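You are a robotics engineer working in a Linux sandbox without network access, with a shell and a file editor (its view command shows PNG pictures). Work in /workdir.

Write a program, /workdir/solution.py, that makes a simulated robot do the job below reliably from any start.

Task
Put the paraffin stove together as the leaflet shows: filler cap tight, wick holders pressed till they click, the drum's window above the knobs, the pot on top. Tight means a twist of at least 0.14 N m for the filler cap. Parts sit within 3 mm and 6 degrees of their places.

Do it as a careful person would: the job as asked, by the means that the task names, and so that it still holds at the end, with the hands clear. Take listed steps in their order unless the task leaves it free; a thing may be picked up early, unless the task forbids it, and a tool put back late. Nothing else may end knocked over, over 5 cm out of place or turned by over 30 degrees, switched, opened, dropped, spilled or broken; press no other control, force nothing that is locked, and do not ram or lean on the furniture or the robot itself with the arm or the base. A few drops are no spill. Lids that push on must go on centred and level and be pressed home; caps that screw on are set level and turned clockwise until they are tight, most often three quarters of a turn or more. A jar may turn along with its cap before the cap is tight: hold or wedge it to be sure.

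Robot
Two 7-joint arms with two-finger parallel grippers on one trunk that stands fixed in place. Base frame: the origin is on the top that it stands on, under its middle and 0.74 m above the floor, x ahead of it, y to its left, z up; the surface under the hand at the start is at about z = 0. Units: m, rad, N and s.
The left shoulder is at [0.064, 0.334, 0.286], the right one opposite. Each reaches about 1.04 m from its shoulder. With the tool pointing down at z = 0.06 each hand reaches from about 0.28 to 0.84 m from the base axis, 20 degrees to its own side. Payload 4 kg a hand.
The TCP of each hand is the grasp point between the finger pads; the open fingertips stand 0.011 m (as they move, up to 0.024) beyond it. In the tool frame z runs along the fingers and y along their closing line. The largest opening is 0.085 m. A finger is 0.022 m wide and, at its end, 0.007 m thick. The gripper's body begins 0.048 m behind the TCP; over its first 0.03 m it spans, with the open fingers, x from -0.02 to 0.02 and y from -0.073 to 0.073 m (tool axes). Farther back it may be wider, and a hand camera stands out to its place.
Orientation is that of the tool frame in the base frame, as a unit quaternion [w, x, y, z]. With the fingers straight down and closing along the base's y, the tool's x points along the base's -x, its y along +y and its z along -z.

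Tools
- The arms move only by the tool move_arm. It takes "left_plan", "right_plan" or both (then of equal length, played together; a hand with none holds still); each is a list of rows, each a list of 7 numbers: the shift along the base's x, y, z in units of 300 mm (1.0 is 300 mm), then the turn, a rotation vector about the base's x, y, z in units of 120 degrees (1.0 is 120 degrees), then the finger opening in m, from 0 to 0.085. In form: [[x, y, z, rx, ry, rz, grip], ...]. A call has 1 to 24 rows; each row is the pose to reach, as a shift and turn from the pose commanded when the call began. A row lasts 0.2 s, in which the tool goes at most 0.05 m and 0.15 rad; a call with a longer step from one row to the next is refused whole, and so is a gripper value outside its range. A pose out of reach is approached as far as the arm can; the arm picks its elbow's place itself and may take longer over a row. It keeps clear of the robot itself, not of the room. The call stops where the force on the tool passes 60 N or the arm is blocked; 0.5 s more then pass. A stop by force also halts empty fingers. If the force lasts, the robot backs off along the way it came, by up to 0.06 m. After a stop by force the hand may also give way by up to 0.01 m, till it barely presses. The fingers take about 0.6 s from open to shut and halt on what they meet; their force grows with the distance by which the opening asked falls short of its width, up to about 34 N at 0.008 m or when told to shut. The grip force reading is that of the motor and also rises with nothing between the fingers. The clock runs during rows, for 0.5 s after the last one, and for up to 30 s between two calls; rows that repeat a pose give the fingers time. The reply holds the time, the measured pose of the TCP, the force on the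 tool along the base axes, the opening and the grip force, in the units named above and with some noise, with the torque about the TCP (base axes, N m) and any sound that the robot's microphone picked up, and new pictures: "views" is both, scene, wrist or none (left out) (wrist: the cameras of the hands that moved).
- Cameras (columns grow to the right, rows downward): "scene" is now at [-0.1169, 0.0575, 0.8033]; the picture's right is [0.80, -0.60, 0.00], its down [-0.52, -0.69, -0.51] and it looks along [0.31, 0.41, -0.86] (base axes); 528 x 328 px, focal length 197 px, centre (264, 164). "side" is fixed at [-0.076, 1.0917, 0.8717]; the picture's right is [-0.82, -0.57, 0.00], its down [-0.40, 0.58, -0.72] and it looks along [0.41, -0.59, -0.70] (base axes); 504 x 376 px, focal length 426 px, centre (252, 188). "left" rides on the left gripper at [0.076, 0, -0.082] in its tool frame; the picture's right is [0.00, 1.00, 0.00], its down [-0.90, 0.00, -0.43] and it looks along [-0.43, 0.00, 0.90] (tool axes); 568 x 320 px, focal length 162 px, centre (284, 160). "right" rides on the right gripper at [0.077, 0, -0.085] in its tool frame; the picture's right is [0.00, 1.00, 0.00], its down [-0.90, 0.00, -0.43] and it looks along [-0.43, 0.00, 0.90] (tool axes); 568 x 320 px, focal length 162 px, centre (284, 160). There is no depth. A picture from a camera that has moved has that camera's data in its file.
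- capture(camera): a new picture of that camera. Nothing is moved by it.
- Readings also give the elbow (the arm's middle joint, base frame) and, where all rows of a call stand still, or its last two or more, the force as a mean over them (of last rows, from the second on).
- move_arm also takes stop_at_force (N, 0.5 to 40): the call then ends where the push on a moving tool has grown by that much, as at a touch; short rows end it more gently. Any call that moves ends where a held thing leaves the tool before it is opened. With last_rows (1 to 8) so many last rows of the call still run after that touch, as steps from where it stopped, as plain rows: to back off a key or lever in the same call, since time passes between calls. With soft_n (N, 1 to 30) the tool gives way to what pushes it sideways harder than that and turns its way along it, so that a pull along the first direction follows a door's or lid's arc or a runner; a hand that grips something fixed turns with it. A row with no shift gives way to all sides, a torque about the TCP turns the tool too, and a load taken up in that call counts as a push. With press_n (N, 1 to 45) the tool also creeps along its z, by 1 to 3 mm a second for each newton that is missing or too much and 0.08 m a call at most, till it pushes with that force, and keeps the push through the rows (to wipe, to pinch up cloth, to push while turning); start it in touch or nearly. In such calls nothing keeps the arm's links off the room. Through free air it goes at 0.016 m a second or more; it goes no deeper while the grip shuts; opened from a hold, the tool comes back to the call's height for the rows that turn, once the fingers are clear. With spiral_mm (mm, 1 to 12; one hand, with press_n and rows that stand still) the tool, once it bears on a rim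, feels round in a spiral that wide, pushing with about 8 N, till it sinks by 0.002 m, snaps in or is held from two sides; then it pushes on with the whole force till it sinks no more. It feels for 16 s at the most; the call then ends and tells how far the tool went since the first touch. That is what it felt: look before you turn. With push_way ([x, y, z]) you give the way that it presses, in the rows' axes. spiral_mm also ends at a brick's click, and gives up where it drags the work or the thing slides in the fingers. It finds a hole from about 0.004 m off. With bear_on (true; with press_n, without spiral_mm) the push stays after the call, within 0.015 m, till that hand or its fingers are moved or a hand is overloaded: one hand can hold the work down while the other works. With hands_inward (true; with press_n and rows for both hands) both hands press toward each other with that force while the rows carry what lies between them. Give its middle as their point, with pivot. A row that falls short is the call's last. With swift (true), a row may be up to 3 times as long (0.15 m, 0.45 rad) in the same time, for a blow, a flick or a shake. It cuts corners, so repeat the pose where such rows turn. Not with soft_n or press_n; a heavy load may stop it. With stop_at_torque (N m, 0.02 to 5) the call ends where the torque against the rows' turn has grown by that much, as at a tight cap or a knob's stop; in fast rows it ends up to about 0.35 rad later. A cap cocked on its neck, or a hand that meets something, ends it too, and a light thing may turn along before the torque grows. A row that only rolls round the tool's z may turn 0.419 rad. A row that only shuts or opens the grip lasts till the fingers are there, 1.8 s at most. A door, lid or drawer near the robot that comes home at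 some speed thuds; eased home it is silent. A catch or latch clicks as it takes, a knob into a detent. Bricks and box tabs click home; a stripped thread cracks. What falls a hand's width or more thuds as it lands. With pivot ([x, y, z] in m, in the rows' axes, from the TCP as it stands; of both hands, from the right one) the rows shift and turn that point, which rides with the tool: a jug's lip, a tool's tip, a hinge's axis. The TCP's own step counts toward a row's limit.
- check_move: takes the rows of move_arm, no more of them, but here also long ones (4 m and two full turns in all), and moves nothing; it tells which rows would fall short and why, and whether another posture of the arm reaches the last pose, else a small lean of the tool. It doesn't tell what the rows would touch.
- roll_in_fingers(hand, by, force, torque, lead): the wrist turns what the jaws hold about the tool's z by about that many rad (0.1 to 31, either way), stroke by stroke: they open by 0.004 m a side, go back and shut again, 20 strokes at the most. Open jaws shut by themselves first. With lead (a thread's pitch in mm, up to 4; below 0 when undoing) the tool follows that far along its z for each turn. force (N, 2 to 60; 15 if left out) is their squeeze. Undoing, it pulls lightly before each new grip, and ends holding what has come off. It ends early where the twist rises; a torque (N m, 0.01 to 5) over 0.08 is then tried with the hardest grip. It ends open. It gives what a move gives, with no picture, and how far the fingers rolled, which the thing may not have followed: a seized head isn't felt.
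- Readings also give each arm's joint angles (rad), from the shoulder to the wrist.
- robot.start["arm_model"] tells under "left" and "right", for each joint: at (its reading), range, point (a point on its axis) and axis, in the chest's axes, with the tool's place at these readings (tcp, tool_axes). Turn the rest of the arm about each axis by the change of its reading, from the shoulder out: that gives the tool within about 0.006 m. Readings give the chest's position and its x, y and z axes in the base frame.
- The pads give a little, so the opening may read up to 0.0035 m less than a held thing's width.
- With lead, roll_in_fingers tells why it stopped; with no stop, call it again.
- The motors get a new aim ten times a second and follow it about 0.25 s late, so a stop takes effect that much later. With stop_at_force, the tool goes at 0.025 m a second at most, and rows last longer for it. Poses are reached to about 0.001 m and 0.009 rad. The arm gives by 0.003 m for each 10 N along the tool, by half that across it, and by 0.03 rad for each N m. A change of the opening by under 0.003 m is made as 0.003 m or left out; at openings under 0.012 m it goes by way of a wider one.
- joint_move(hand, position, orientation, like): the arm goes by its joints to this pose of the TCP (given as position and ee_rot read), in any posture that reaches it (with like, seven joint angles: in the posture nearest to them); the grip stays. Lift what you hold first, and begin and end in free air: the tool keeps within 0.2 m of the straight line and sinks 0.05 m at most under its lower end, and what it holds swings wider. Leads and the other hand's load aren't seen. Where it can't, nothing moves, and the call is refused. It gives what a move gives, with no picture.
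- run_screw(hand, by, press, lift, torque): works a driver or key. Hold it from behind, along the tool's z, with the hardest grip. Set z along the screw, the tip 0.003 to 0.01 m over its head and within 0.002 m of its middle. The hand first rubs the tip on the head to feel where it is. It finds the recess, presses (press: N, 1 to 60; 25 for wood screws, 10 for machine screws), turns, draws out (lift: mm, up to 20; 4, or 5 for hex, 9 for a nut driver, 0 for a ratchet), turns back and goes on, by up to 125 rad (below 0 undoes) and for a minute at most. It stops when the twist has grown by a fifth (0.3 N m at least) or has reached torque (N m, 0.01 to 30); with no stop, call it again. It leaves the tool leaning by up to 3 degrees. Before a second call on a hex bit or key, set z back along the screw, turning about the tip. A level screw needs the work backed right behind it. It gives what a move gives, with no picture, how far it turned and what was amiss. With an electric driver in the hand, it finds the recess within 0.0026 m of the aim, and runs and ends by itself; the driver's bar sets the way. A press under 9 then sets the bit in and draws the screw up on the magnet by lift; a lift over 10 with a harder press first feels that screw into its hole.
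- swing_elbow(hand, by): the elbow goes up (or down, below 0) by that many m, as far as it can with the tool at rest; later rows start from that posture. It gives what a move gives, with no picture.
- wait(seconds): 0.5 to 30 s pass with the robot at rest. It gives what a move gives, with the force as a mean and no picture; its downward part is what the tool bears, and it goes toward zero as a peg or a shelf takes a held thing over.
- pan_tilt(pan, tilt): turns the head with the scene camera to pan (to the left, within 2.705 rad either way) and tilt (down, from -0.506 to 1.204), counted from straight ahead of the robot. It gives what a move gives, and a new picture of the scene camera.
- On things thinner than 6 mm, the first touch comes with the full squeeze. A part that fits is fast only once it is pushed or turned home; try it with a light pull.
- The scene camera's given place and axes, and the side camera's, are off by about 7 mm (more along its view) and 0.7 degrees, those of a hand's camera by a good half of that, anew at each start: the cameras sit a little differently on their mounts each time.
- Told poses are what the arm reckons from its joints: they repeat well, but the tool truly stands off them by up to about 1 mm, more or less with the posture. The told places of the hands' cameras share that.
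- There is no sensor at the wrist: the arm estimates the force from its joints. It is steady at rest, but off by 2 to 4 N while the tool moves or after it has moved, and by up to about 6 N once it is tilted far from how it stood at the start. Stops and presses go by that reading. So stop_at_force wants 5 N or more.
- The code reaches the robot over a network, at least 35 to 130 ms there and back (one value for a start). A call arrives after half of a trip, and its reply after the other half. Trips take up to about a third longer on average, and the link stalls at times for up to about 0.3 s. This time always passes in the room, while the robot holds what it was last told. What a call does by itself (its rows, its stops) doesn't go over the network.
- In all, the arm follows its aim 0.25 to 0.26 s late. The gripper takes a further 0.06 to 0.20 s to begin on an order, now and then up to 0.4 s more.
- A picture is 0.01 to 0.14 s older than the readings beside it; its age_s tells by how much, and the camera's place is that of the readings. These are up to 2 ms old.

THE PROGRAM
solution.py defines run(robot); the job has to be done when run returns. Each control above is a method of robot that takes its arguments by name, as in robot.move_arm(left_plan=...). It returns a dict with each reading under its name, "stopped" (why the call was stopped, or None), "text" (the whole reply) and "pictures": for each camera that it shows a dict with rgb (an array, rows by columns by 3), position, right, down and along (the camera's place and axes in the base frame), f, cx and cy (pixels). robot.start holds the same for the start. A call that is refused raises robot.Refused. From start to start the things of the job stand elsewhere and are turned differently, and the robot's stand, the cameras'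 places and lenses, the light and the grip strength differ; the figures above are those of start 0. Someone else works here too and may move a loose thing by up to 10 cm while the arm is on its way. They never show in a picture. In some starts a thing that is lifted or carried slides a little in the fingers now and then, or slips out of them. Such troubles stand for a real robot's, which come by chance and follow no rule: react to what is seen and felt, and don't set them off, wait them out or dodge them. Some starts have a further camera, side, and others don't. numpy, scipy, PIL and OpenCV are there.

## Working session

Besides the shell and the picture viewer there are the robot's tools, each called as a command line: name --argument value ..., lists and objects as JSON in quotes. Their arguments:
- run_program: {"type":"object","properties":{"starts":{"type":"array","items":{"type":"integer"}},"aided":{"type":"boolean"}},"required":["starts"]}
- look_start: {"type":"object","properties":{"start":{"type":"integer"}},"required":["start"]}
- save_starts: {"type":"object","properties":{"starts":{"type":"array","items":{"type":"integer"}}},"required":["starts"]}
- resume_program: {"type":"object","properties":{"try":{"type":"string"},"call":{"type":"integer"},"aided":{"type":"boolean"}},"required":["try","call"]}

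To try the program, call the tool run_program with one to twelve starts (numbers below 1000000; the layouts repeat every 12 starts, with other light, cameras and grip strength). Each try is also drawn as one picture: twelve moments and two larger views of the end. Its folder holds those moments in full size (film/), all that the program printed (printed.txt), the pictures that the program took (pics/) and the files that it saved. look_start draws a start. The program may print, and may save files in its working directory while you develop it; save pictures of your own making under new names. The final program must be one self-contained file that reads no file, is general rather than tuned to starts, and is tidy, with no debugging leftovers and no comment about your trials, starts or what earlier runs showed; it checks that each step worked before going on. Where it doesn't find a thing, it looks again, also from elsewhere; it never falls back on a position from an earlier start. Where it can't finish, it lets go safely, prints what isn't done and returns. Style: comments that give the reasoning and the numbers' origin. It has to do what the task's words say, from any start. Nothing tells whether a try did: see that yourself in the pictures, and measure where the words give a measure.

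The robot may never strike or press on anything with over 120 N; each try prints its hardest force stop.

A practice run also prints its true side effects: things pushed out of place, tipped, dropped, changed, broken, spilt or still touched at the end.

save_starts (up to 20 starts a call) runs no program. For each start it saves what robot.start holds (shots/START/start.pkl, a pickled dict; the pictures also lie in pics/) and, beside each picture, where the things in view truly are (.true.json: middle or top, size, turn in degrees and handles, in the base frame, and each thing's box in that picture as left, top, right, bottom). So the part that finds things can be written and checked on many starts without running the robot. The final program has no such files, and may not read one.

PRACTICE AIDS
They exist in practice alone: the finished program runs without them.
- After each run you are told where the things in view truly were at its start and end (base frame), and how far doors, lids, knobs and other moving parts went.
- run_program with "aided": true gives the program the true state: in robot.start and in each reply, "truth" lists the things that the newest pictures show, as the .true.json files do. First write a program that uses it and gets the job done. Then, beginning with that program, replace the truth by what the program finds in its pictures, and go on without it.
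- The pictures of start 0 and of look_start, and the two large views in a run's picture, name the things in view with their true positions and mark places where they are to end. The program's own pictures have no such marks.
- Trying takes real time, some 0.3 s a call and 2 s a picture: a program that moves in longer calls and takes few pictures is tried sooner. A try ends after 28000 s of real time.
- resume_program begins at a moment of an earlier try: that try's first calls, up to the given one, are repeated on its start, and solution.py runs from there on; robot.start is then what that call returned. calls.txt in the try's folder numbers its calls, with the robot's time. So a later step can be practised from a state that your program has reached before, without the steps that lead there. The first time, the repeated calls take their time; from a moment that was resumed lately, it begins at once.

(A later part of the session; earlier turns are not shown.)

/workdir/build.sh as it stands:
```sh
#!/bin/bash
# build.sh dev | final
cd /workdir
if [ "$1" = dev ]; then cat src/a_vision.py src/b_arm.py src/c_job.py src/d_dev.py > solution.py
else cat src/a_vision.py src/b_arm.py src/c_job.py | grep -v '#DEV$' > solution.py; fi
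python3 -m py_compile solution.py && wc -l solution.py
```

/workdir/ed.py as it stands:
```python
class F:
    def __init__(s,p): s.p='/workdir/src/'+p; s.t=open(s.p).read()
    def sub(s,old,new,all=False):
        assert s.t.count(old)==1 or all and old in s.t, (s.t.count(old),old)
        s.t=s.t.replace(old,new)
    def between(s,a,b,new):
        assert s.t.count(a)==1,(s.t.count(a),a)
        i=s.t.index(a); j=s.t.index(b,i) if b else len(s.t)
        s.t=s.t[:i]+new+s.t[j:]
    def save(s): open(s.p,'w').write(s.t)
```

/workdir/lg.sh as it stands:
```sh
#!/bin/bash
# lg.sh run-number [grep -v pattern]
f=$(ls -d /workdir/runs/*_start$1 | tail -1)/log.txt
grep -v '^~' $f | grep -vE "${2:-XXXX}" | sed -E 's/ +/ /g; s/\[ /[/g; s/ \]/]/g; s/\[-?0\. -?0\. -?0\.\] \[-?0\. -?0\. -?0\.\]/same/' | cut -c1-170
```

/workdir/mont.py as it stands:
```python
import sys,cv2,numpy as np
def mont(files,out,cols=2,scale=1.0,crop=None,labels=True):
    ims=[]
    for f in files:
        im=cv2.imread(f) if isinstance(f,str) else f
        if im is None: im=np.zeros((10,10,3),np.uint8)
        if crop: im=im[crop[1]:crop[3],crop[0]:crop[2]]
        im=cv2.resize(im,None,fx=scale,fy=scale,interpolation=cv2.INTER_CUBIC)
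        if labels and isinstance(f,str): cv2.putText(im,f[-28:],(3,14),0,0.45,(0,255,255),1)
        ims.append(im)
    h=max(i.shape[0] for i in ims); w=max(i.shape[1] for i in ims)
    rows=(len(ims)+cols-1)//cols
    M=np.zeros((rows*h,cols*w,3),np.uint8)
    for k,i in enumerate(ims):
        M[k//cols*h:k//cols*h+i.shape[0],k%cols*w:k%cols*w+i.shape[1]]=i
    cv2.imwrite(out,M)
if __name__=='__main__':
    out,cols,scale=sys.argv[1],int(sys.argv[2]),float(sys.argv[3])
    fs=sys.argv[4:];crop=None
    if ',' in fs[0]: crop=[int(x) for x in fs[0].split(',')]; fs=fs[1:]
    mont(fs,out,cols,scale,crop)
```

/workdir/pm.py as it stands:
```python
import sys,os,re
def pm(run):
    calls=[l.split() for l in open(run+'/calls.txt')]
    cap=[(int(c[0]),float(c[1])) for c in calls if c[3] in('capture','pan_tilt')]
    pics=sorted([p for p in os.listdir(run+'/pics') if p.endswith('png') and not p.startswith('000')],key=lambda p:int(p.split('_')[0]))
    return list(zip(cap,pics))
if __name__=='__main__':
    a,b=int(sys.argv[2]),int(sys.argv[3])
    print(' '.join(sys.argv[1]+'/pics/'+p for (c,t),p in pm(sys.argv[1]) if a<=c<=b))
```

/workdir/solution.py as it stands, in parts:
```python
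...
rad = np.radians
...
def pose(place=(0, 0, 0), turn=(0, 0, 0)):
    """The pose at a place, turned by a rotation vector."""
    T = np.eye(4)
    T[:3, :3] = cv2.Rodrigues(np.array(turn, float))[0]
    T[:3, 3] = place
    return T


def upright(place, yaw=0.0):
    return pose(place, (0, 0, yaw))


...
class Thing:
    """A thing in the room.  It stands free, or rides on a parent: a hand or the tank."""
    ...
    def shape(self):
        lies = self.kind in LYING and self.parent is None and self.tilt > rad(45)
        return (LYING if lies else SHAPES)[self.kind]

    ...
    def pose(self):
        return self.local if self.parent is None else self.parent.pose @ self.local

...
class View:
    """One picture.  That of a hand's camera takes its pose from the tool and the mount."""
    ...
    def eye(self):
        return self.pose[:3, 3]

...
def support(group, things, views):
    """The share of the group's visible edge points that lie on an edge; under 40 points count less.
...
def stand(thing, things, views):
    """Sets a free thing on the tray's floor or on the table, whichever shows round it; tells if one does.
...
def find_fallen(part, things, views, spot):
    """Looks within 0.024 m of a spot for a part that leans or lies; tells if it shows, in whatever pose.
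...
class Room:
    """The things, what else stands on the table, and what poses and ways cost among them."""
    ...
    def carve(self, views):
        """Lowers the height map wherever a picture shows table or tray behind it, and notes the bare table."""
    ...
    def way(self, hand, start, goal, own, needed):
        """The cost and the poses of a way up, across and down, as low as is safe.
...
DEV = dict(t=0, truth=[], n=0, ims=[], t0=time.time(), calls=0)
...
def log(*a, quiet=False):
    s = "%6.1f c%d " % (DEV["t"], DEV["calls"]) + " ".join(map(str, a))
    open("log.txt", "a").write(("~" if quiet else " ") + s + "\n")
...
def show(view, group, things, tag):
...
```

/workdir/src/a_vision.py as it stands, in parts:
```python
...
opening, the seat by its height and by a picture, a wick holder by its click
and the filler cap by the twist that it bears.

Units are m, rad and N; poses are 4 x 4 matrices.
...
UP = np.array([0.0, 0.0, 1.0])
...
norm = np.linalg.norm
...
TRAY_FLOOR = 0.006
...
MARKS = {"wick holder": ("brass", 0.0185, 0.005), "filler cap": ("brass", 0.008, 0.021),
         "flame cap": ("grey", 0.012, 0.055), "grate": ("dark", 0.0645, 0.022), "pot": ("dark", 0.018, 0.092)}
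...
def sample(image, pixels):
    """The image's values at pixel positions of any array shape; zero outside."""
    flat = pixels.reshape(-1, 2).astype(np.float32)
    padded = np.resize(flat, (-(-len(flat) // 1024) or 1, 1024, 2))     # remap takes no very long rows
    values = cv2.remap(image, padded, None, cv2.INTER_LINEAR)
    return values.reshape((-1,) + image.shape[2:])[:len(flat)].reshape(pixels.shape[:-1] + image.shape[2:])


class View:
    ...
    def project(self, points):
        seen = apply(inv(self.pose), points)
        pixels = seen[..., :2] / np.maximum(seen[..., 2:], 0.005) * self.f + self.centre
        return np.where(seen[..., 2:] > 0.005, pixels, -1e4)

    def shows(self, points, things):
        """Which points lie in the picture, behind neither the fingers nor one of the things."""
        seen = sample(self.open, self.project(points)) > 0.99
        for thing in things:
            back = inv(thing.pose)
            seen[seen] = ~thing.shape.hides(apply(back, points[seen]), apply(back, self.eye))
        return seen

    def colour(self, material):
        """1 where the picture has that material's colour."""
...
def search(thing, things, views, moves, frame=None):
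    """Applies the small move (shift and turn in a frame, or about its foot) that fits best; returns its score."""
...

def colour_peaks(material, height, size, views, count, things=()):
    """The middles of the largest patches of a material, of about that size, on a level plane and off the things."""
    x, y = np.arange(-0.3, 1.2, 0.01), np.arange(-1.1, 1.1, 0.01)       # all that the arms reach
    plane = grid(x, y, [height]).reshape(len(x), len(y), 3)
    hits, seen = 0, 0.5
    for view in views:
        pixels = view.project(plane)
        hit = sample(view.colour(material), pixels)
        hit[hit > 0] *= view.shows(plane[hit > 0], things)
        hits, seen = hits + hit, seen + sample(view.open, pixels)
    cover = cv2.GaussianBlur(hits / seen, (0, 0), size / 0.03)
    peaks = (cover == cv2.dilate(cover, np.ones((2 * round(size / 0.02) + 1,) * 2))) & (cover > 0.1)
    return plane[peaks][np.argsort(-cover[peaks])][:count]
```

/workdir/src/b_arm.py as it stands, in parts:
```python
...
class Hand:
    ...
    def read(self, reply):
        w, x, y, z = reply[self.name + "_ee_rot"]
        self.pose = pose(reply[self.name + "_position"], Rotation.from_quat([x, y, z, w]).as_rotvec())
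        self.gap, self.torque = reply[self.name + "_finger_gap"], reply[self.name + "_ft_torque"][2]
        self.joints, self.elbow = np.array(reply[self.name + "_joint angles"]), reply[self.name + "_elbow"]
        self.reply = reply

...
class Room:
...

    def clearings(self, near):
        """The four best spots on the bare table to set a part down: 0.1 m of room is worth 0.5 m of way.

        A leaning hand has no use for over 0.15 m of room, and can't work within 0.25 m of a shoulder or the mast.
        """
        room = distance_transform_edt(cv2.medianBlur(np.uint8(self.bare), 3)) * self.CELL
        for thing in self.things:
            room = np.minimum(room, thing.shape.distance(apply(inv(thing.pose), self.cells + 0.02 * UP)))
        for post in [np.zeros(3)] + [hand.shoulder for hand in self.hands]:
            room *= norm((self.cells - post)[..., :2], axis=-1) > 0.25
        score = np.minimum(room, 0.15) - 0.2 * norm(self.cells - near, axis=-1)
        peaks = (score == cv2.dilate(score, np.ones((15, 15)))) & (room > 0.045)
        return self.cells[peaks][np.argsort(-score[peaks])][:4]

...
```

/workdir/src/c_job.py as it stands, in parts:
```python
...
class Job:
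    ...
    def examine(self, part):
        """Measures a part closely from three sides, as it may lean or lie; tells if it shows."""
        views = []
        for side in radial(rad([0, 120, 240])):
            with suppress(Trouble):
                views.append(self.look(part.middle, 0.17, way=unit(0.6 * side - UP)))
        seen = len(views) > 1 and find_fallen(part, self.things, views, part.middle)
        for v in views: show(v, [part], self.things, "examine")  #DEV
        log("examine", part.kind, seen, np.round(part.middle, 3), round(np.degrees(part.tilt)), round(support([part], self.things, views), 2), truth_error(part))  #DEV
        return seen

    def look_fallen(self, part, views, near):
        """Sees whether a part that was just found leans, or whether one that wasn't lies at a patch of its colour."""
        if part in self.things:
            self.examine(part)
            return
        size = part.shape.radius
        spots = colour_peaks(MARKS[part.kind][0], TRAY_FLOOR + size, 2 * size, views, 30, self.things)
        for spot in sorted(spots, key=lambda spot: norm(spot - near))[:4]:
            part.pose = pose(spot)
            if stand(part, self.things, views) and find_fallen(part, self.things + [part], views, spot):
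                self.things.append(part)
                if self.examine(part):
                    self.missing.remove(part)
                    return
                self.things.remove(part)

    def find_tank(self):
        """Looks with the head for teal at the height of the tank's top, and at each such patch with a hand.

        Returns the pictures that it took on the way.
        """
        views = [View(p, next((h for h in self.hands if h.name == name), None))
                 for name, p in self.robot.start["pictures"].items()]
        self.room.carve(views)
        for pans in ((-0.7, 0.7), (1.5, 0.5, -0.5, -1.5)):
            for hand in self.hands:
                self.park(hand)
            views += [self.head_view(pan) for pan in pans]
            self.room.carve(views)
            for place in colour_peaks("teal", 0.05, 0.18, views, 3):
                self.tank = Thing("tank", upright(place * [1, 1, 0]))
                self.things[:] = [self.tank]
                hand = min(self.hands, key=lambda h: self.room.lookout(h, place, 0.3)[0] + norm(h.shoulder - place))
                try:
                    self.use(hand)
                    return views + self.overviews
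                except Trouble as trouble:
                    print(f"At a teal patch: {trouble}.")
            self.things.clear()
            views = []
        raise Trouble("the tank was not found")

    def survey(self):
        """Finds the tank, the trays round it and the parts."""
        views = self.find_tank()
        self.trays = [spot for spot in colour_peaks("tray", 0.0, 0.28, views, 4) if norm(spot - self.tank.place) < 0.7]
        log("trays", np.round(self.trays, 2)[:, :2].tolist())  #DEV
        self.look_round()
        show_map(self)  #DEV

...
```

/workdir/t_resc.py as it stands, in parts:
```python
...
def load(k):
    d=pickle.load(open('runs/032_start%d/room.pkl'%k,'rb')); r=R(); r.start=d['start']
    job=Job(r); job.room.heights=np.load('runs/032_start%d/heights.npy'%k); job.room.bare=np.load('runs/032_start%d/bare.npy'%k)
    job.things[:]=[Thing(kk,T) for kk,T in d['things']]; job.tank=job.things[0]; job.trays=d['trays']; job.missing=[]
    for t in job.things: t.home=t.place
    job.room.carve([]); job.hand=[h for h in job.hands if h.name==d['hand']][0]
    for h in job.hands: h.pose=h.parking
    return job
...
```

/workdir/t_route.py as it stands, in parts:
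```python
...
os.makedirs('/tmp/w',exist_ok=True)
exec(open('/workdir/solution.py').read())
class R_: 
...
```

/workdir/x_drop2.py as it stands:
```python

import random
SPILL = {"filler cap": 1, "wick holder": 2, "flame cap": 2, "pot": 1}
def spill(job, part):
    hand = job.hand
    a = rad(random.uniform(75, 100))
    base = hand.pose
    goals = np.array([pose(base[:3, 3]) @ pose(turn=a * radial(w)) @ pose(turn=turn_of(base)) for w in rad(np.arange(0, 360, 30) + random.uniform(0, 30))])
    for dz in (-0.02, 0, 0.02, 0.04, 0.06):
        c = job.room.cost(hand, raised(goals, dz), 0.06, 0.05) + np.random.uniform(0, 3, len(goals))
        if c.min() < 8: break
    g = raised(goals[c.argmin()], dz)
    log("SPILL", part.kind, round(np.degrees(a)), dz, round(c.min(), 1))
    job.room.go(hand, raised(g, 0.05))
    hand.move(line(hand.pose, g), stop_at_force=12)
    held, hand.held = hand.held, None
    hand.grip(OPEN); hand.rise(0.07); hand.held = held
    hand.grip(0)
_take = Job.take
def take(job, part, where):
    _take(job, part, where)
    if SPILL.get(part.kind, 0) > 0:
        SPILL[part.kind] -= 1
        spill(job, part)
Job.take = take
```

```bash
cd /workdir && sed -i 's/def take(job, part, where):/def take(job, part, where, aside=False):/; s/_take(job, part, where)$/_take(job, part, where, aside)/' x_drop2.py && ./lg.sh 3 | awk '/SPILL pot/{p=1} p' | grep -vE "route|look " | head -50; ls runs/039_start3/o | grep jpg | tail -30 | tr '\n' ' '
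```

```text
 1592.0 c707 SPILL pot 94 -0.02 4.6
 1602.8 c711 HEARD thud
 1605.7 c714 TROUBLE the pot slipped out of the fingers T[-40.8 -90.3 12.] tilt 96
 1639.9 c728 examine pot False [0.037 -0.012 0.052] 156 0.25 T[-499.3 -255.6 10.1] tilt 96
 1710.3 c749 examine pot False [0.611 0.58 0.053] 156 0.37 T[74.8 335.8 11.] tilt 96
 1710.3 c749 examine pot False [0.61 0.526 0.038] 113 0.0 T[74.5 282.2 -4.2] tilt 96
 1739.6 c756 examine pot True [0.763 0.913 0.052] 160 0.55 T[226.5 668.6 9.8] tilt 96
 1739.6 c756 plan pot left 145.7 lean 130
 1739.6 c757 TROUBLE neither hand can get at the pot T[226.5 668.6 9.8] tilt 96
 1801.2 c781 examine pot False [0.622 0.58 0.034] 91 0.43 T[86.5 335.8 -7.8] tilt 96
 1801.2 c781 examine pot False [0.604 0.485 0.049] 69 0.0 T[67.6 240.7 6.6] tilt 96
 1834.2 c791 examine pot True [0.776 0.907 0.038] 113 0.56 T[240.3 662.5 -3.6] tilt 96
 1834.2 c791 plan pot left 162.9 lean 83
 1834.2 c792 TROUBLE neither hand can get at the pot T[240.3 662.5 -3.6] tilt 96
 1897.6 c814 examine pot False [0.633 0.572 0.032] 89 0.41 T[96.9 328.4 -10.4] tilt 96
 1923.7 c823 examine pot True [0.777 0.91 0.049] 66 0.55 T[241.1 665.9 7.1] tilt 96
 1923.7 c823 plan pot left 193.7 lean 96
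 1923.7 c824 TROUBLE neither hand can get at the pot T[241.1 665.9 7.1] tilt 96
 1962.1 c838 examine pot True [0.769 0.993 0.046] 135 0.59 T[233.1 749. 4.4] tilt 96
 1962.1 c838 plan pot left 255.0 lean 145
 1962.1 c839 TROUBLE neither hand can get at the pot T[233.1 749. 4.4] tilt 96
 2014.4 c863 examine pot False [0.626 0.58 0.036] 90 0.41 T[90.4 335.7 -6.3] tilt 96
 2014.4 c863 examine pot False [0.599 0.487 0.048] 69 0.0 T[63.1 243.4 6.2] tilt 96
 2037.1 c873 examine pot False [0.803 0.895 0.059] 157 0.46 T[267.3 651. 17.5] tilt 96
 2109.5 c904 examine pot True [0.781 0.929 0.036] 91 0.51 T[245.2 684.5 -5.6] tilt 96
 2109.5 c904 plan pot left 43.4 lean 61
 2138.6 c919 TROUBLE the fingers shut to 0.0000 m, which is not the pot's width T[245.2 684.5 -5.6] tilt 96
 2191.6 c944 examine pot False [0.615 0.58 0.035] 91 0.34 T[79.4 336.1 -6.5] tilt 96
 2216.2 c951 examine pot False [0.617 0.477 0.051] 162 0.37 T[80.9 232.9 9.4] tilt 96
 2240.6 c959 examine pot True [0.77 0.929 0.038] 111 0.52 T[234.5 685.1 -4.2] tilt 96
 2240.6 c959 plan pot left 157.3 lean 91
 2240.6 c960 TROUBLE neither hand can get at the pot T[234.5 685.1 -4.2] tilt 96
 2297.2 c982 examine pot False [0.621 0.538 0.044] 133 0.37 T[85.3 294.4 2.2] tilt 96
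 2318.2 c992 examine pot True [0.784 0.912 0.036] 93 0.59 T[247.7 667.8 -5.8] tilt 96
 2318.2 c992 plan pot left 191.0 lean 123
 2318.2 c993 TROUBLE neither hand can get at the pot T[247.7 667.8 -5.8] tilt 96
 2346.4 c1007 examine pot True [0.797 0.967 0.053] 159 0.58 T[260.8 723.1 10.9] tilt 96
 2346.4 c1007 plan pot left 152.1 lean 129
 2346.4 c1008 TROUBLE neither hand can get at the pot T[260.8 723.1 10.9] tilt 96
 2395.1 c1028 examine pot False [0.631 0.57 0.037] 92 0.36 T[95.2 325.7 -4.7] tilt 96
 2424.4 c1034 examine pot False [0.612 0.478 0.053] 166 0.45 T[75.9 234.4 11.2] tilt 96
 2448.2 c1044 examine pot True [0.78 0.913 0.036] 94 0.53 T[244.4 669.1 -5.9] tilt 96
 2448.2 c1044 plan pot left 111.8 lean 64
 2448.2 c1045 TROUBLE neither hand can get at the pot T[244.4 669.1 -5.9] tilt 96
 2504.9 c1067 examine pot False [0.618 0.574 0.035] 109 0.35 T[82.4 329.6 -7.4] tilt 96
 2532.5 c1073 examine pot False [0.613 0.478 0.052] 163 0.5 T[77.5 234.4 9.8] tilt 96
 2561.0 c1084 examine pot True [0.78 0.932 0.052] 161 0.58 T[243.6 687.9 9.8] tilt 96
 2561.0 c1084 plan pot left 286.6 lean 131
 2561.0 c1085 TROUBLE neither hand can get at the pot T[243.6 687.9 9.8] tilt 96
 2615.1 c1106 examine pot False [0.624 0.577 0.036] 92 0.34 T[88.5 332.5 -6.] tilt 96
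230_examine.jpg 231_examine.jpg 232_examine.jpg 233_examine.jpg 234_examine.jpg 235_examine.jpg 236_examine.jpg 237_examine.jpg 238_examine.jpg 239_trouble.jpg 240_examine.jpg 241_examine.jpg 242_examine.jpg 243_examine.jpg 244_examine.jpg 245_examine.jpg 246_examine.jpg 247_examine.jpg 248_examine.jpg 249_trouble.jpg 250_examine.jpg 251_examine.jpg 252_examine.jpg 253_examine.jpg 254_examine.jpg 255_examine.jpg 256_examine.jpg 257_examine.jpg 258_examine.jpg 259_trouble.jpg 
```

View /workdir/runs/039_start3/map.png

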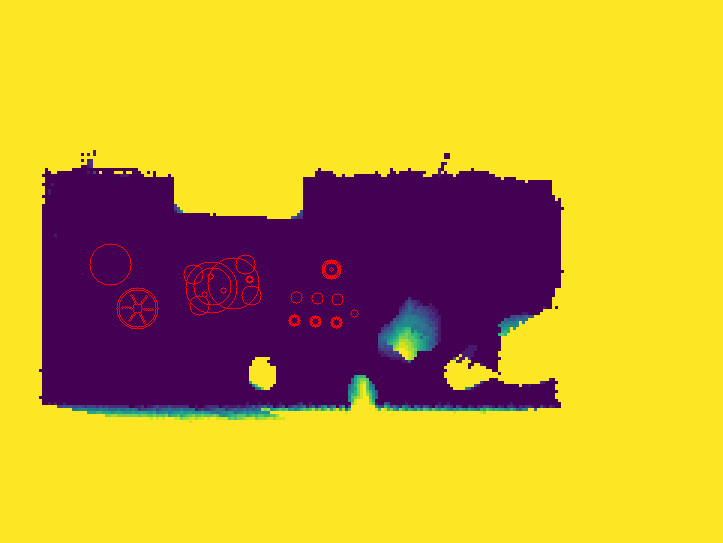

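```bash
cd /workdir && python3 mont.py /tmp/m.png 2 1.4 $(python3 pm.py runs/039_start3 714 724 | cut -d' ' -f1-4); python3 pm.py runs/039_start3 714 745; grep -E "look" runs/039_start3/log.txt | awk '$2+0>1604 || $1+0>1604' | head -14
```

```text
runs/039_start3/pics/771_left.png runs/039_start3/pics/774_left.png runs/039_start3/pics/776_left.png runs/039_start3/pics/781_left.png runs/039_start3/pics/783_left.png runs/039_start3/pics/785_left.png runs/039_start3/pics/788_left.png runs/039_start3/pics/790_left.png runs/039_start3/pics/794_left.png runs/039_start3/pics/797_left.png runs/039_start3/pics/802_left.png
 1616.2 c719 look [0.057 0.004 0.047] 0.17 13.7
 1633.1 c724 look [0.057 0.004 0.047] 0.17 8.2
 1636.0 c726 look [0.057 0.004 0.047] 0.17 7.6
 1699.2 c744 look [0.61  0.597 0.05 ] 0.17 10.7
 1710.3 c749 look [0.61  0.526 0.038] 0.17 109.7
 1710.3 c749 look [0.61  0.526 0.038] 0.17 121.6
 1710.3 c749 look [0.61  0.526 0.038] 0.17 113.6
 1735.3 c751 look [0.764 0.895 0.058] 0.17 10.1
 1737.0 c753 look [0.764 0.895 0.058] 0.17 10.4
 1793.2 c775 look [0.597 0.601 0.052] 0.17 9.2
 1801.2 c781 look [0.604 0.485 0.049] 0.17 113.3
 1801.2 c781 look [0.604 0.485 0.049] 0.17 121.9
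 1801.2 c781 look [0.604 0.485 0.049] 0.17 117.2
 1829.1 c785 look [0.764 0.886 0.058] 0.17 9.4
```

View /tmp/m.png

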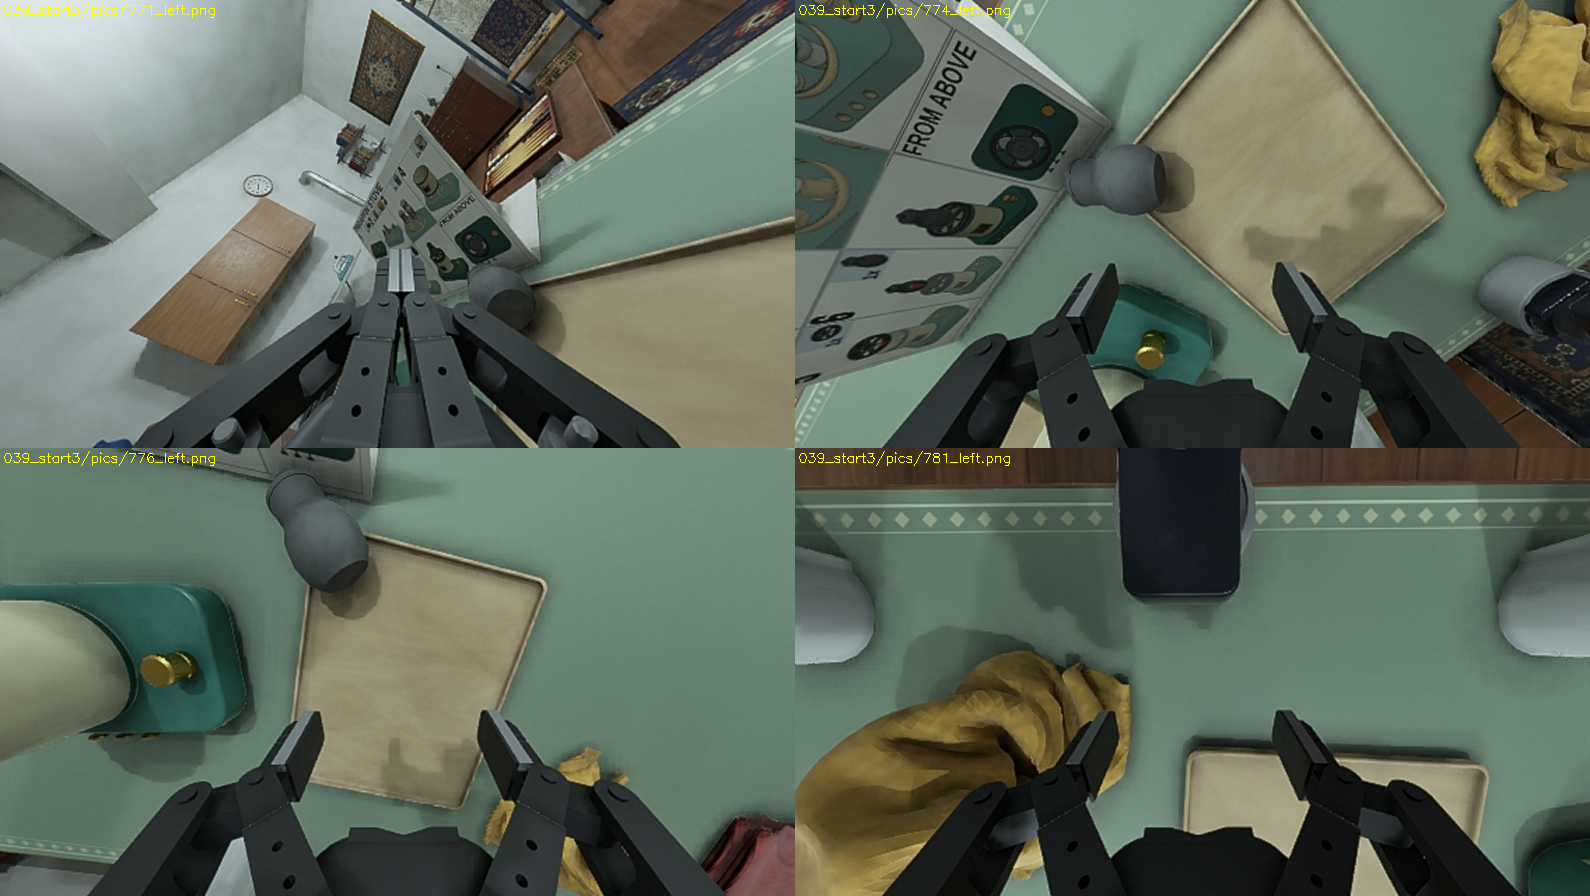

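```bash
cd /workdir && python3 - <<'E'
from ed import F
import re
s=open('src/a_vision.py').read()
i=s.index('\n\ndef colour_peaks'); open('src/a_vision.py','w').write(s[:i])
f=F('b_arm.py')
f.sub('''    def clearings(self, near):''','''    def patches(self, material, height, size, views, count, stray=False):
        """The middles of the largest patches of a material, of about that size, on a level plane.

        A `stray` part can only lie where the ground was seen to be free, and is none of the known things.
        """
        plane, hits, seen = self.cells + height * UP, 0, 0.5
        for view in views:
            pixels = view.project(plane)
            hit = sample(view.colour(material), pixels)
            if stray:
                hit *= self.heights < 0.03
                hit[hit > 0] *= view.shows(plane[hit > 0], self.things)
            hits, seen = hits + hit, seen + sample(view.open, pixels)
        cover = cv2.GaussianBlur(hits / seen, (0, 0), size / 3 / self.CELL)
        peaks = (cover == cv2.dilate(cover, np.ones((2 * round(size / 2 / self.CELL) + 1,) * 2))) & (cover > 0.1)
        return plane[peaks][np.argsort(-cover[peaks])][:count]

    def clearings(self, near):''')
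f.save()
f=F('c_job.py')
f.sub('''colour_peaks(MARKS[part.kind][0], TRAY_FLOOR + size, 2 * size, views, 30, self.things)''','''self.room.patches(MARKS[part.kind][0], TRAY_FLOOR + size, 2 * size, views, 30, stray=True)''')
f.sub('''colour_peaks("teal", 0.05, 0.18, views, 3)''','''self.room.patches("teal", 0.05, 0.18, views, 3)''')
f.sub('''        self.trays = [spot for spot in colour_peaks("tray", 0.0, 0.28, views, 4) if norm(spot - self.tank.place) < 0.7]''',
'''        spots = self.room.patches("tray", 0.0, 0.28, views, 4)
        self.trays = [spot for spot in spots if norm(spot - self.tank.place) < 0.7]''')
f.save()
E
tail -c 300 src/a_vision.py; ./build.sh dev; cat > t_stray.py <<'E'
import sys,json,glob,numpy as np,cv2,types,time
src=open('solution.py').read(); M=types.ModuleType('m'); exec(src,M.__dict__)
from PIL import Image
def V(p):
    d=json.load(open(p[:-4]+'.json')); d=dict(d); d['rgb']=np.array(Image.open(p).convert('RGB'))
    return d
r='runs/039_start3/pics/'
d=V(r+'774_left.png'); print([k for k in d])
E
python3 t_stray.py; sed -n 1,25p t_fall2.py
```

```text
       part.pose = pads @ pose(turn=(0, angle, 0)) @ inv(pads) @ kept
        search(part, things, [view], moves, pads)
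        fit(part, things, [view], [0.002, 0.002, 0.002, 0.03, 0.03, 0.03])
        options.append((support([part], things, [view]), part.pose))
    part.pose = best_of(options)[1]
2064 solution.py
['position', 'right', 'down', 'along', 'f', 'cx', 'cy', 'age_s', 'rgb']
from dv import *
ims=[]
for f,k,tl in [('runs/030_start79/o/%s*.pkl'%n,k,t) for n,k,t in (('022','flame cap',89),('023','flame cap',89),('046','flame cap',89),('047','flame cap',89),('020','flame cap',89),('021','flame cap',89),('038','wick holder',100),('039','wick holder',100),('047','wick holder',100),('036','wick holder',100),('037','wick holder',100),('040','wick holder',100))]:
    v,things=loadp(glob.glob(f)[0])
    x=[x for x in v.truth if x['name']==k and abs(x['tilt']-tl)<3]
    if not x: continue
    x=x[0];c=np.array(x['centre'])
    others=[t for t in things if norm(t.middle-c)>.03 or t.kind!=k]
    p=Thing(k,np.eye(4));o=[]
    for yaw in rad(np.arange(0,360,5)):
        p.pose=upright((0,0,0),yaw)@pose(turn=(0,rad(x['tilt']),0)); p.pose=pose(c-p.middle)@p.pose
        o.append((support([p],others+[p],[v]),p.pose,np.degrees(yaw)))
    s,p.pose,y=best_of(o)
    ims.append(draw(v,[p],others+[p],300,text='%s %.2f yaw %.0f'%(f[-8:-5],s,y)))
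mont(ims,'v/a.png',6)
```

```bash
cd /workdir && cat > t_stray.py <<'E'
import sys,json,glob,numpy as np,cv2,types,time,os
os.chdir('/tmp'); src=open('/workdir/solution.py').read(); M=types.ModuleType('m'); exec(src,M.__dict__); globals().update({k:v for k,v in M.__dict__.items() if not k.startswith('__')})
from PIL import Image
def V(p):
    d=json.load(open(p[:-4]+'.json')); d['rgb']=np.array(Image.open(p).convert('RGB')); v=View(d)
    if 'scene' not in p and 'side' not in p: v.open[190:,130:440]=0; v.open[260:,60:510]=0
    return v
r='/workdir/runs/039_start3/pics/'
room=Room([])
ps=sorted(glob.glob(r+'*.png'),key=lambda p:int(os.path.basename(p).split('_')[0]))
room.carve([V(p) for p in ps[:24]])
tank=Thing('tank',upright((0.353,0.501,0),rad(-80))); room.things+=[tank,Thing('drum',pose((0,0,.05)),tank),Thing('grate',pose((0,0,.151)),tank)]
room.carve([])
views=[V(r+'774_left.png'),V(r+'776_left.png')]
pot=Thing('pot',np.eye(4)); size=pot.shape.radius
for stray in (False,True):
    S=room.patches('dark',TRAY_FLOOR+size,2*size,views,30,stray); print(stray,np.round(S[:,:2],2).tolist())
for spot in S[:3]:
    pot.pose=pose(spot); a=stand(pot,room.things,views); b=find_fallen(pot,room.things+[pot],views,spot)
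    print(spot,a,b,np.round(pot.middle,3),np.degrees(pot.tilt),support([pot],room.things+[pot],views))
E
python3 t_stray.py
```

```text
False [[0.55, 0.24], [0.7, 0.56], [0.68, 0.47], [0.7, 0.35], [0.07, 0.02], [-0.01, 0.62], [-0.02, 0.02], [-0.14, 0.09], [0.07, 0.16], [0.27, -0.21], [0.16, 0.41]]
True [[0.54, 0.24], [-0.01, 0.62], [0.08, 0.02], [0.69, 0.69], [0.07, 0.15]]
[0.54   0.24   0.0425] False True [0.535 0.242 0.036] 106.94755627003585 0.75
[-0.01    0.62    0.0425] True False [0.006 0.619 0.05 ] 68.07443388458618 0.48
[0.08   0.02   0.0425] True False [0.057 0.016 0.062] 25.428355752313163 0.5081967213114754
```

```bash
cd /workdir && python3 - <<'E'
from ed import F
f=F('c_job.py')
f.sub('''            part.pose = pose(spot)
            if stand(part, self.things, views) and find_fallen(part, self.things + [part], views, spot):''','''            part.pose = pose(spot * [1, 1, 0])
            if find_fallen(part, self.things + [part], views, spot):''')
f.save()
E
./build.sh dev && cat x_drop2.py >> solution.py
```

```text
2064 solution.py
```

run_program --starts '[79,3,11]' --aided true

```text
start 79: the program ran to its end; ended at 1697 s after 509 calls; force stops 0; side effects: none; picture: runs/040_start79/film.png
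truly, at the start (base frame, m): stove tank middle [0.242, 0.008, 0.039], turned -63.0 degrees; flame cap middle [0.269, -0.23, 0.034], turned -94.0 degrees; flame cap middle [0.264, -0.3, 0.034], turned -94.0 degrees; flame cap middle [0.259, -0.369, 0.034], turned -94.0 degrees; stove drum middle [0.351, 0.409, 0.061], turned -36.0 degrees; pot grate middle [0.221, 0.295, 0.017], turned -86.0 degrees; stone dizi pot middle [0.361, -0.349, 0.06], turned -94.0 degrees; wick holder middle [0.194, -0.225, 0.024], turned -94.0 degrees; wick holder middle [0.189, -0.294, 0.024], turned -94.0 degrees; wick holder middle [0.184, -0.364, 0.024], turned -94.0 degrees; filler cap middle [0.215, -0.424, 0.017], turned -94.0 degrees; stove leaflet middle [0.624, -0.072, 0.133], turned -90.0 degrees; right stove tray middle [0.317, -0.327, 0.007], turned -94.0 degrees; yellow t-shirt middle [0.151, -0.609, 0.033], its own corners (two of the hem, then the upper outer ends) [[0.087, -0.604, 0.001], [0.125, -0.614, 0.001], [0.176, -0.702, 0.001], [0.101, -0.53, 0.001]], the middle of its top edge [0.248, -0.625, 0.002], 22% lying open
truly, at the end (base frame, m): stove tank middle [0.242, 0.008, 0.039], turned -63.0 degrees; flame cap middle [0.269, -0.23, 0.034], turned -94.0 degrees; flame cap middle [0.264, -0.3, 0.034], turned -94.0 degrees; flame cap middle [0.259, -0.369, 0.034], turned -94.0 degrees; stove drum middle [0.351, 0.409, 0.061], turned -36.0 degrees; pot grate middle [0.221, 0.295, 0.017], turned -86.0 degrees; stone dizi pot middle [0.361, -0.349, 0.06], turned -94.0 degrees; wick holder middle [0.194, -0.225, 0.024], turned -94.0 degrees; wick holder middle [0.189, -0.294, 0.024], turned -94.0 degrees; wick holder middle [0.184, -0.364, 0.024], turned -94.0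 degrees; filler cap middle [0.214, -0.545, 0.011], turned -10.0 degrees; yellow t-shirt middle [0.15, -0.61, 0.032], its own corners (two of the hem, then the upper outer ends) [[0.086, -0.605, 0.001], [0.124, -0.614, 0.001], [0.177, -0.702, 0.001], [0.095, -0.532, 0.001]], the middle of its top edge [0.248, -0.624, 0.002], 22% lying open
Trying again: the filler cap slipped out of the fingers.
Trying again: neither hand can get at the filler cap.
Trying again: neither hand can get at the filler cap.
Trying again: the fingers shut to 0.0033 m, which is not the filler cap's width.
Trying again: neither hand can get at the filler cap.
Trying again: the fingers shut to 0.0000 m, which is not the filler cap's width.
Trying again: neither hand can get at the filler cap.
Trying again: neither hand can get at the filler cap.
Trying again: the fingers shut to 0.0033 m, which is not the filler cap's width.
Trying again: neither hand can get at the filler cap.
Trying again: neither hand can get at the filler cap.
Trying again: neither hand can get at the filler cap.
Stopped: the filler cap could not be put in place. Not done: filler cap, wick holder, wick holder, wick holder, flame cap, flame cap, flame cap, drum, grate, pot

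start 3: the program ran to its end; ended at 1880 s after 867 calls; force stops 0; side effects: none; picture: runs/040_start3/film.png
truly, at the start (base frame, m): stove tank middle [0.351, 0.467, 0.039], turned -80.0 degrees; flame cap middle [0.318, 0.224, 0.034], turned -94.0 degrees; flame cap middle [0.314, 0.154, 0.034], turned -94.0 degrees; flame cap middle [0.309, 0.085, 0.034], turned -94.0 degrees; stove drum middle [0.427, 0.841, 0.061], turned -45.0 degrees; pot grate middle [0.28, 0.751, 0.017], turned -95.0 degrees; stone dizi pot middle [0.411, 0.106, 0.06], turned -94.0 degrees; wick holder middle [0.243, 0.229, 0.024], turned -94.0 degrees; wick holder middle [0.239, 0.159, 0.024], turned -94.0 degrees; wick holder middle [0.234, 0.089, 0.024], turned -94.0 degrees; filler cap middle [0.266, 0.03, 0.017], turned -94.0 degrees; stove leaflet middle [0.679, 0.406, 0.133], turned -92.0 degrees; right stove tray middle [0.367, 0.128, 0.007], turned -94.0 degrees; left stove tray middle [0.374, 0.794, 0.007], turned -95.0 degrees; yellow t-shirt middle [0.201, -0.159, 0.033], its own corners (two of the hem, then the upper outer ends) [[0.137, -0.154, 0.001], [0.175, -0.164, 0.001], [0.226, -0.252, 0.001], [0.151, -0.08, 0.001]], the middle of its top edge [0.298, -0.175, 0.002], 22% lying open
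truly, at the end (base frame, m): stove tank middle [0.351, 0.467, 0.039], turned -80.0 degrees; flame cap middle [0.329, 0.53, 0.083], turned 102.0 degrees; flame cap middle [0.389, 0.508, 0.083], turned -33.0 degrees; flame cap middle [0.34, 0.467, 0.083], turned 41.0 degrees; stove drum middle [0.352, 0.501, 0.105], turned -80.0 degrees; pot grate middle [0.353, 0.501, 0.162], turned -140.0 degrees; stone dizi pot middle [0.353, 0.501, 0.227], turned 4.0 degrees; wick holder middle [0.389, 0.508, 0.068], turned -94.0 degrees; wick holder middle [0.328, 0.529, 0.068], turned 153.0 degrees; wick holder middle [0.34, 0.466, 0.068], turned 109.0 degrees; filler cap middle [0.375, 0.377, 0.073], turned 12.0 degrees; left stove tray middle [0.374, 0.794, 0.007], turned -95.0 degrees; folded red t-shirt middle [0.151, -0.54, 0.01], turned -91.0 degrees
Trying again: the filler cap slipped out of the fingers.
Trying again: the filler cap had fallen and has been set down anew.
Trying again: the filler cap had fallen and has been set down anew.
Trying again: the wick holder slipped out of the fingers.
Trying again: the wick holder slipped out of the fingers.
Trying again: the wick holder had fallen and has been set down anew.
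Trying again: the wick holder had fallen and has been set down anew.
Trying again: the flame cap slipped out of the fingers.
Trying again: the flame cap slipped out of the fingers.
Trying again: the flame cap had fallen and has been set down anew.
Trying again: the flame cap had fallen and has been set down anew.
Trying again: the pot slipped out of the fingers.
Trying again: the pot had fallen and has been set down anew.
Trying again: the pot had fallen and has been set down anew.
The stove is together.

start 11: the program ran to its end; ended at 2043 s after 899 calls; force stops 0; side effects: none; picture: runs/040_start11/film.png
truly, at the start (base frame, m): stove tank middle [0.261, 0.121, 0.039], turned -82.0 degrees; flame cap middle [0.264, -0.136, 0.034], turned -96.0 degrees; flame cap middle [0.257, -0.205, 0.034], turned -96.0 degrees; flame cap middle [0.25, -0.274, 0.034], turned -96.0 degrees; stove drum middle [0.412, 0.484, 0.061], turned -46.0 degrees; pot grate middle [0.265, 0.395, 0.017], turned -96.0 degrees; stone dizi pot middle [0.352, -0.256, 0.06], turned -96.0 degrees; wick holder middle [0.189, -0.128, 0.024], turned -96.0 degrees; wick holder middle [0.182, -0.198, 0.024], turned -96.0 degrees; wick holder middle [0.175, -0.267, 0.024], turned -96.0 degrees; filler cap middle [0.205, -0.328, 0.017], turned -96.0 degrees; stove leaflet middle [0.614, 0.05, 0.133], turned -90.0 degrees; right stove tray middle [0.309, -0.233, 0.007], turned -96.0 degrees
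truly, at the end (base frame, m): stove tank middle [0.261, 0.121, 0.039], turned -82.0 degrees; flame cap middle [0.249, 0.12, 0.083], turned 35.0 degrees; flame cap middle [0.241, 0.183, 0.083], turned 2.0 degrees; flame cap middle [0.299, 0.16, 0.083], turned -58.0 degrees; stove drum middle [0.263, 0.154, 0.105], turned -83.0 degrees; pot grate middle [0.264, 0.153, 0.162], turned -142.0 degrees; stone dizi pot middle [0.264, 0.154, 0.227], turned 1.0 degrees; wick holder middle [0.25, 0.12, 0.068], turned -158.0 degrees; wick holder middle [0.3, 0.16, 0.068], turned -65.0 degrees; wick holder middle [0.241, 0.184, 0.068], turned -125.0 degrees; filler cap middle [0.281, 0.03, 0.073], turned 146.0 degrees; yellow t-shirt middle [0.151, -0.509, 0.033], its own corners (two of the hem, then the upper outer ends) [[0.087, -0.504, 0.001], [0.125, -0.514, 0.001], [0.176, -0.602, 0.001], [0.101, -0.43, 0.001]], the middle of its top edge [0.248, -0.525, 0.002], 22% lying open; folded red t-shirt middle [0.101, -0.89, 0.01], turned -91.0 degrees
Trying again: the filler cap slipped out of the fingers.
Trying again: the filler cap had fallen and has been set down anew.
Trying again: the filler cap had fallen and has been set down anew.
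Trying again: the wick holder slipped out of the fingers.
Trying again: the wick holder had fallen and has been set down anew.
Trying again: the wick holder had fallen and has been set down anew.
Trying again: the flame cap slipped out of the fingers.
Trying again: the flame cap slipped out of the fingers.
Trying again: the flame cap had fallen and has been set down anew.
Trying again: the flame cap had fallen and has been set down anew.
Trying again: the flame cap had fallen and has been set down anew.
Trying again: the flame cap had fallen and has been set down anew.
Trying again: the pot slipped out of the fingers.
Trying again: the pot had fallen and has been set down anew.
The stove is together.
```

```bash
cd /workdir; cat runs/03[3459]_*/log.txt runs/040_*/log.txt | grep "examine .* True" | python3 -c "
import sys,re,numpy as np
R={}
for l in sys.stdin:
    m=re.search(r'examine (.*) True \[.*?\] (\d+) ([\d.]+) T\[(.*?)\]',l)
    if not m: continue
    e=np.linalg.norm([float(x) for x in m.group(4).split()])
    R.setdefault((m.group(1),e<12),[]).append(float(m.group(3)))
for k in sorted(R): print(k,len(R[k]),sorted(R[k])[:14] if k[1] else sorted(R[k])[-14:])
"; ./lg.sh 79 | grep -E "examine|plan|TROUBLE|refuge" | head -24 | cut -c1-130
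```

```text
('filler cap', np.False_) 4 [0.54, 0.59, 0.62, 0.62]
('filler cap', np.True_) 36 [0.31, 0.51, 0.53, 0.56, 0.66, 0.67, 0.67, 0.68, 0.68, 0.69, 0.71, 0.71, 0.72, 0.72]
('flame cap', np.True_) 24 [0.46, 0.53, 0.65, 0.65, 0.66, 0.68, 0.68, 0.68, 0.69, 0.7, 0.71, 0.71, 0.74, 0.74]
('pot', np.False_) 11 [0.51, 0.52, 0.53, 0.53, 0.55, 0.55, 0.56, 0.58, 0.58, 0.59, 0.59]
('pot', np.True_) 35 [0.63, 0.69, 0.7, 0.71, 0.71, 0.73, 0.73, 0.74, 0.75, 0.75, 0.75, 0.76, 0.76, 0.77]
('wick holder', np.False_) 1 [0.6]
('wick holder', np.True_) 32 [0.46, 0.57, 0.59, 0.63, 0.64, 0.68, 0.68, 0.69, 0.7, 0.74, 0.77, 0.77, 0.77, 0.78]
 101.9 c49 TROUBLE the filler cap slipped out of the fingers T[-7.5 87.2 -0.5] tilt 180
 132.9 c60 examine filler cap True [0.215 -0.545 0.011] 176 0.71 T[0.6 0.1 0.2] tilt 180
 132.9 c60 refuge [204, 203, 217, 205, 177, 146, 99, 155, 150, 101, 140, 159, 177, 216, 161, 169, 186, 236, 319, 195, 237, 272, 19
 132.9 c60 plan filler cap right 67.8 lean 163
 132.9 c61 TROUBLE neither hand can get at the filler cap T[0.6 0.1 0.2] tilt 180
 188.2 c72 examine filler cap False [0.191 -0.63 0.028] 136 0.5 T[-23.5 -84.8 16.8] tilt 180
 224.1 c83 examine filler cap False [0.216 -0.68 0.018] 90 0.48 T[2.2 -134.9 6.6] tilt 180
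 224.1 c83 examine filler cap False [0.1 -0.54 0.026] 63 0.0 T[-113.7 5.1 14.6] tilt 180
 272.8 c96 examine filler cap True [0.214 -0.545 0.009] 178 0.78 T[0. -0.2 -1.6] tilt 180
 272.8 c96 refuge [204, 204, 217, 205, 178, 152, 101, 157, 154, 102, 140, 159, 167, 172, 162, 170, 174, 236, 319, 199, 237, 268, 1
 272.8 c96 plan filler cap right 69.4 lean 154
 272.8 c97 TROUBLE neither hand can get at the filler cap T[0. -0.2 -1.6] tilt 180
 314.6 c102 examine filler cap False [0.186 -0.593 0.024] 91 0.0 T[-27.6 -47.8 13.4] tilt 180
 339.0 c109 examine filler cap False [0.236 -0.632 0.019] 112 0.49 T[21.9 -87.1 8.3] tilt 180
 358.1 c116 examine filler cap True [0.107 -0.533 0.024] 84 0.62 T[-107.3 12.3 13.1] tilt 180
 358.1 c116 refuge [146, 146, 148, 130, 126, 73, 44, 97, 87, 42, 56, 43, 95, 89, 104, 82, 95, 125, 203, 144, 184, 134, 69, 123, 82
 358.1 c116 plan filler cap right 11.9 lean 97
 418.5 c132 TROUBLE the fingers shut to 0.0033 m, which is not the filler cap's width T[-107.3 12.3 13.1] tilt 180
 452.6 c147 examine filler cap False [0.122 -0.531 0.017] 93 0.45 T[-92.2 13.8 6.3] tilt 180
 483.1 c158 examine filler cap True [0.241 -0.632 0.02] 95 0.59 T[26.6 -86.6 8.7] tilt 180
 483.1 c158 refuge [97, 97, 97, 93, 91, 65, 36, 76, 74, 34, 48, 35, 79, 81, 96, 80, 87, 104, 74, 71, 81, 52, 78, 104, 37, 39, 51, 
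 560.2 c177 examine filler cap True [0.214 -0.545 0.01] 177 0.67 T[0.2 -0. -1.3] tilt 180
 560.2 c177 refuge [206, 205, 218, 206, 179, 151, 100, 156, 154, 102, 142, 159, 156, 173, 162, 156, 175, 236, 313, 197, 218, 261, 
 560.2 c177 plan filler cap right 68.3 lean 164
```

```bash
cd /workdir && python3 - <<'E'
from ed import F
f=F('c_job.py')
f.sub('''        """Measures a part closely from three sides, as it may lean or lie; tells if it shows."""''','''        """Measures a part closely from three sides, as it may lean or lie; tells if it shows well.

        Patterns and folds of cloth can fit about 0.6 of a model that is free to lie in any way.
        """''')
f.sub('''        return seen

    def look_fallen''','''        return seen and support([part], self.things, views) > 0.63

    def look_fallen''')
f.save()
f=F('a_vision.py')
f.sub('''and the filler cap by the twist that it bears.
''','''and the filler cap by the twist that it bears.  A part that was moved or has
slipped is looked for again, and is stood up first if it has fallen over.
''')
f.save()
E
./build.sh final; awk 'length>120' solution.py; grep -c "DEV\|log(\|show(\|open(" solution.py; python3 -m pyflakes solution.py 2>&1 | head; python3 - <<'E'
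import ast,re
s=open('/workdir/solution.py').read(); t=ast.parse(s)
names=[n.name for n in ast.walk(t) if isinstance(n,(ast.FunctionDef,ast.ClassDef))]
names+=[x.id for n in t.body if isinstance(n,ast.Assign) for g in n.targets for x in ast.walk(g) if isinstance(x,ast.Name)]
print('used once:',[n for n in set(names) if len(re.findall(r'\b'+n+r'\b',s))<2])
for f in ast.walk(t):
    if isinstance(f,ast.FunctionDef):
        st={x.id for x in ast.walk(f) if isinstance(x,ast.Name) and isinstance(x.ctx,ast.Store)}
        ld={x.id for x in ast.walk(f) if isinstance(x,ast.Name) and isinstance(x.ctx,ast.Load)}
        u=st-ld-{'_'}
        if u: print(f.name,u)
print([l for l in s.splitlines() if re.search(r'\b(trial|start \d|starts|earlier run|practice|truth)\b',l)])
E
cp solution.py final_c.py; rm -rf src_c; cp -r src src_c
```

```text
1969 solution.py
0
python3.13: No module named pyflakes
used once: []
[]
```

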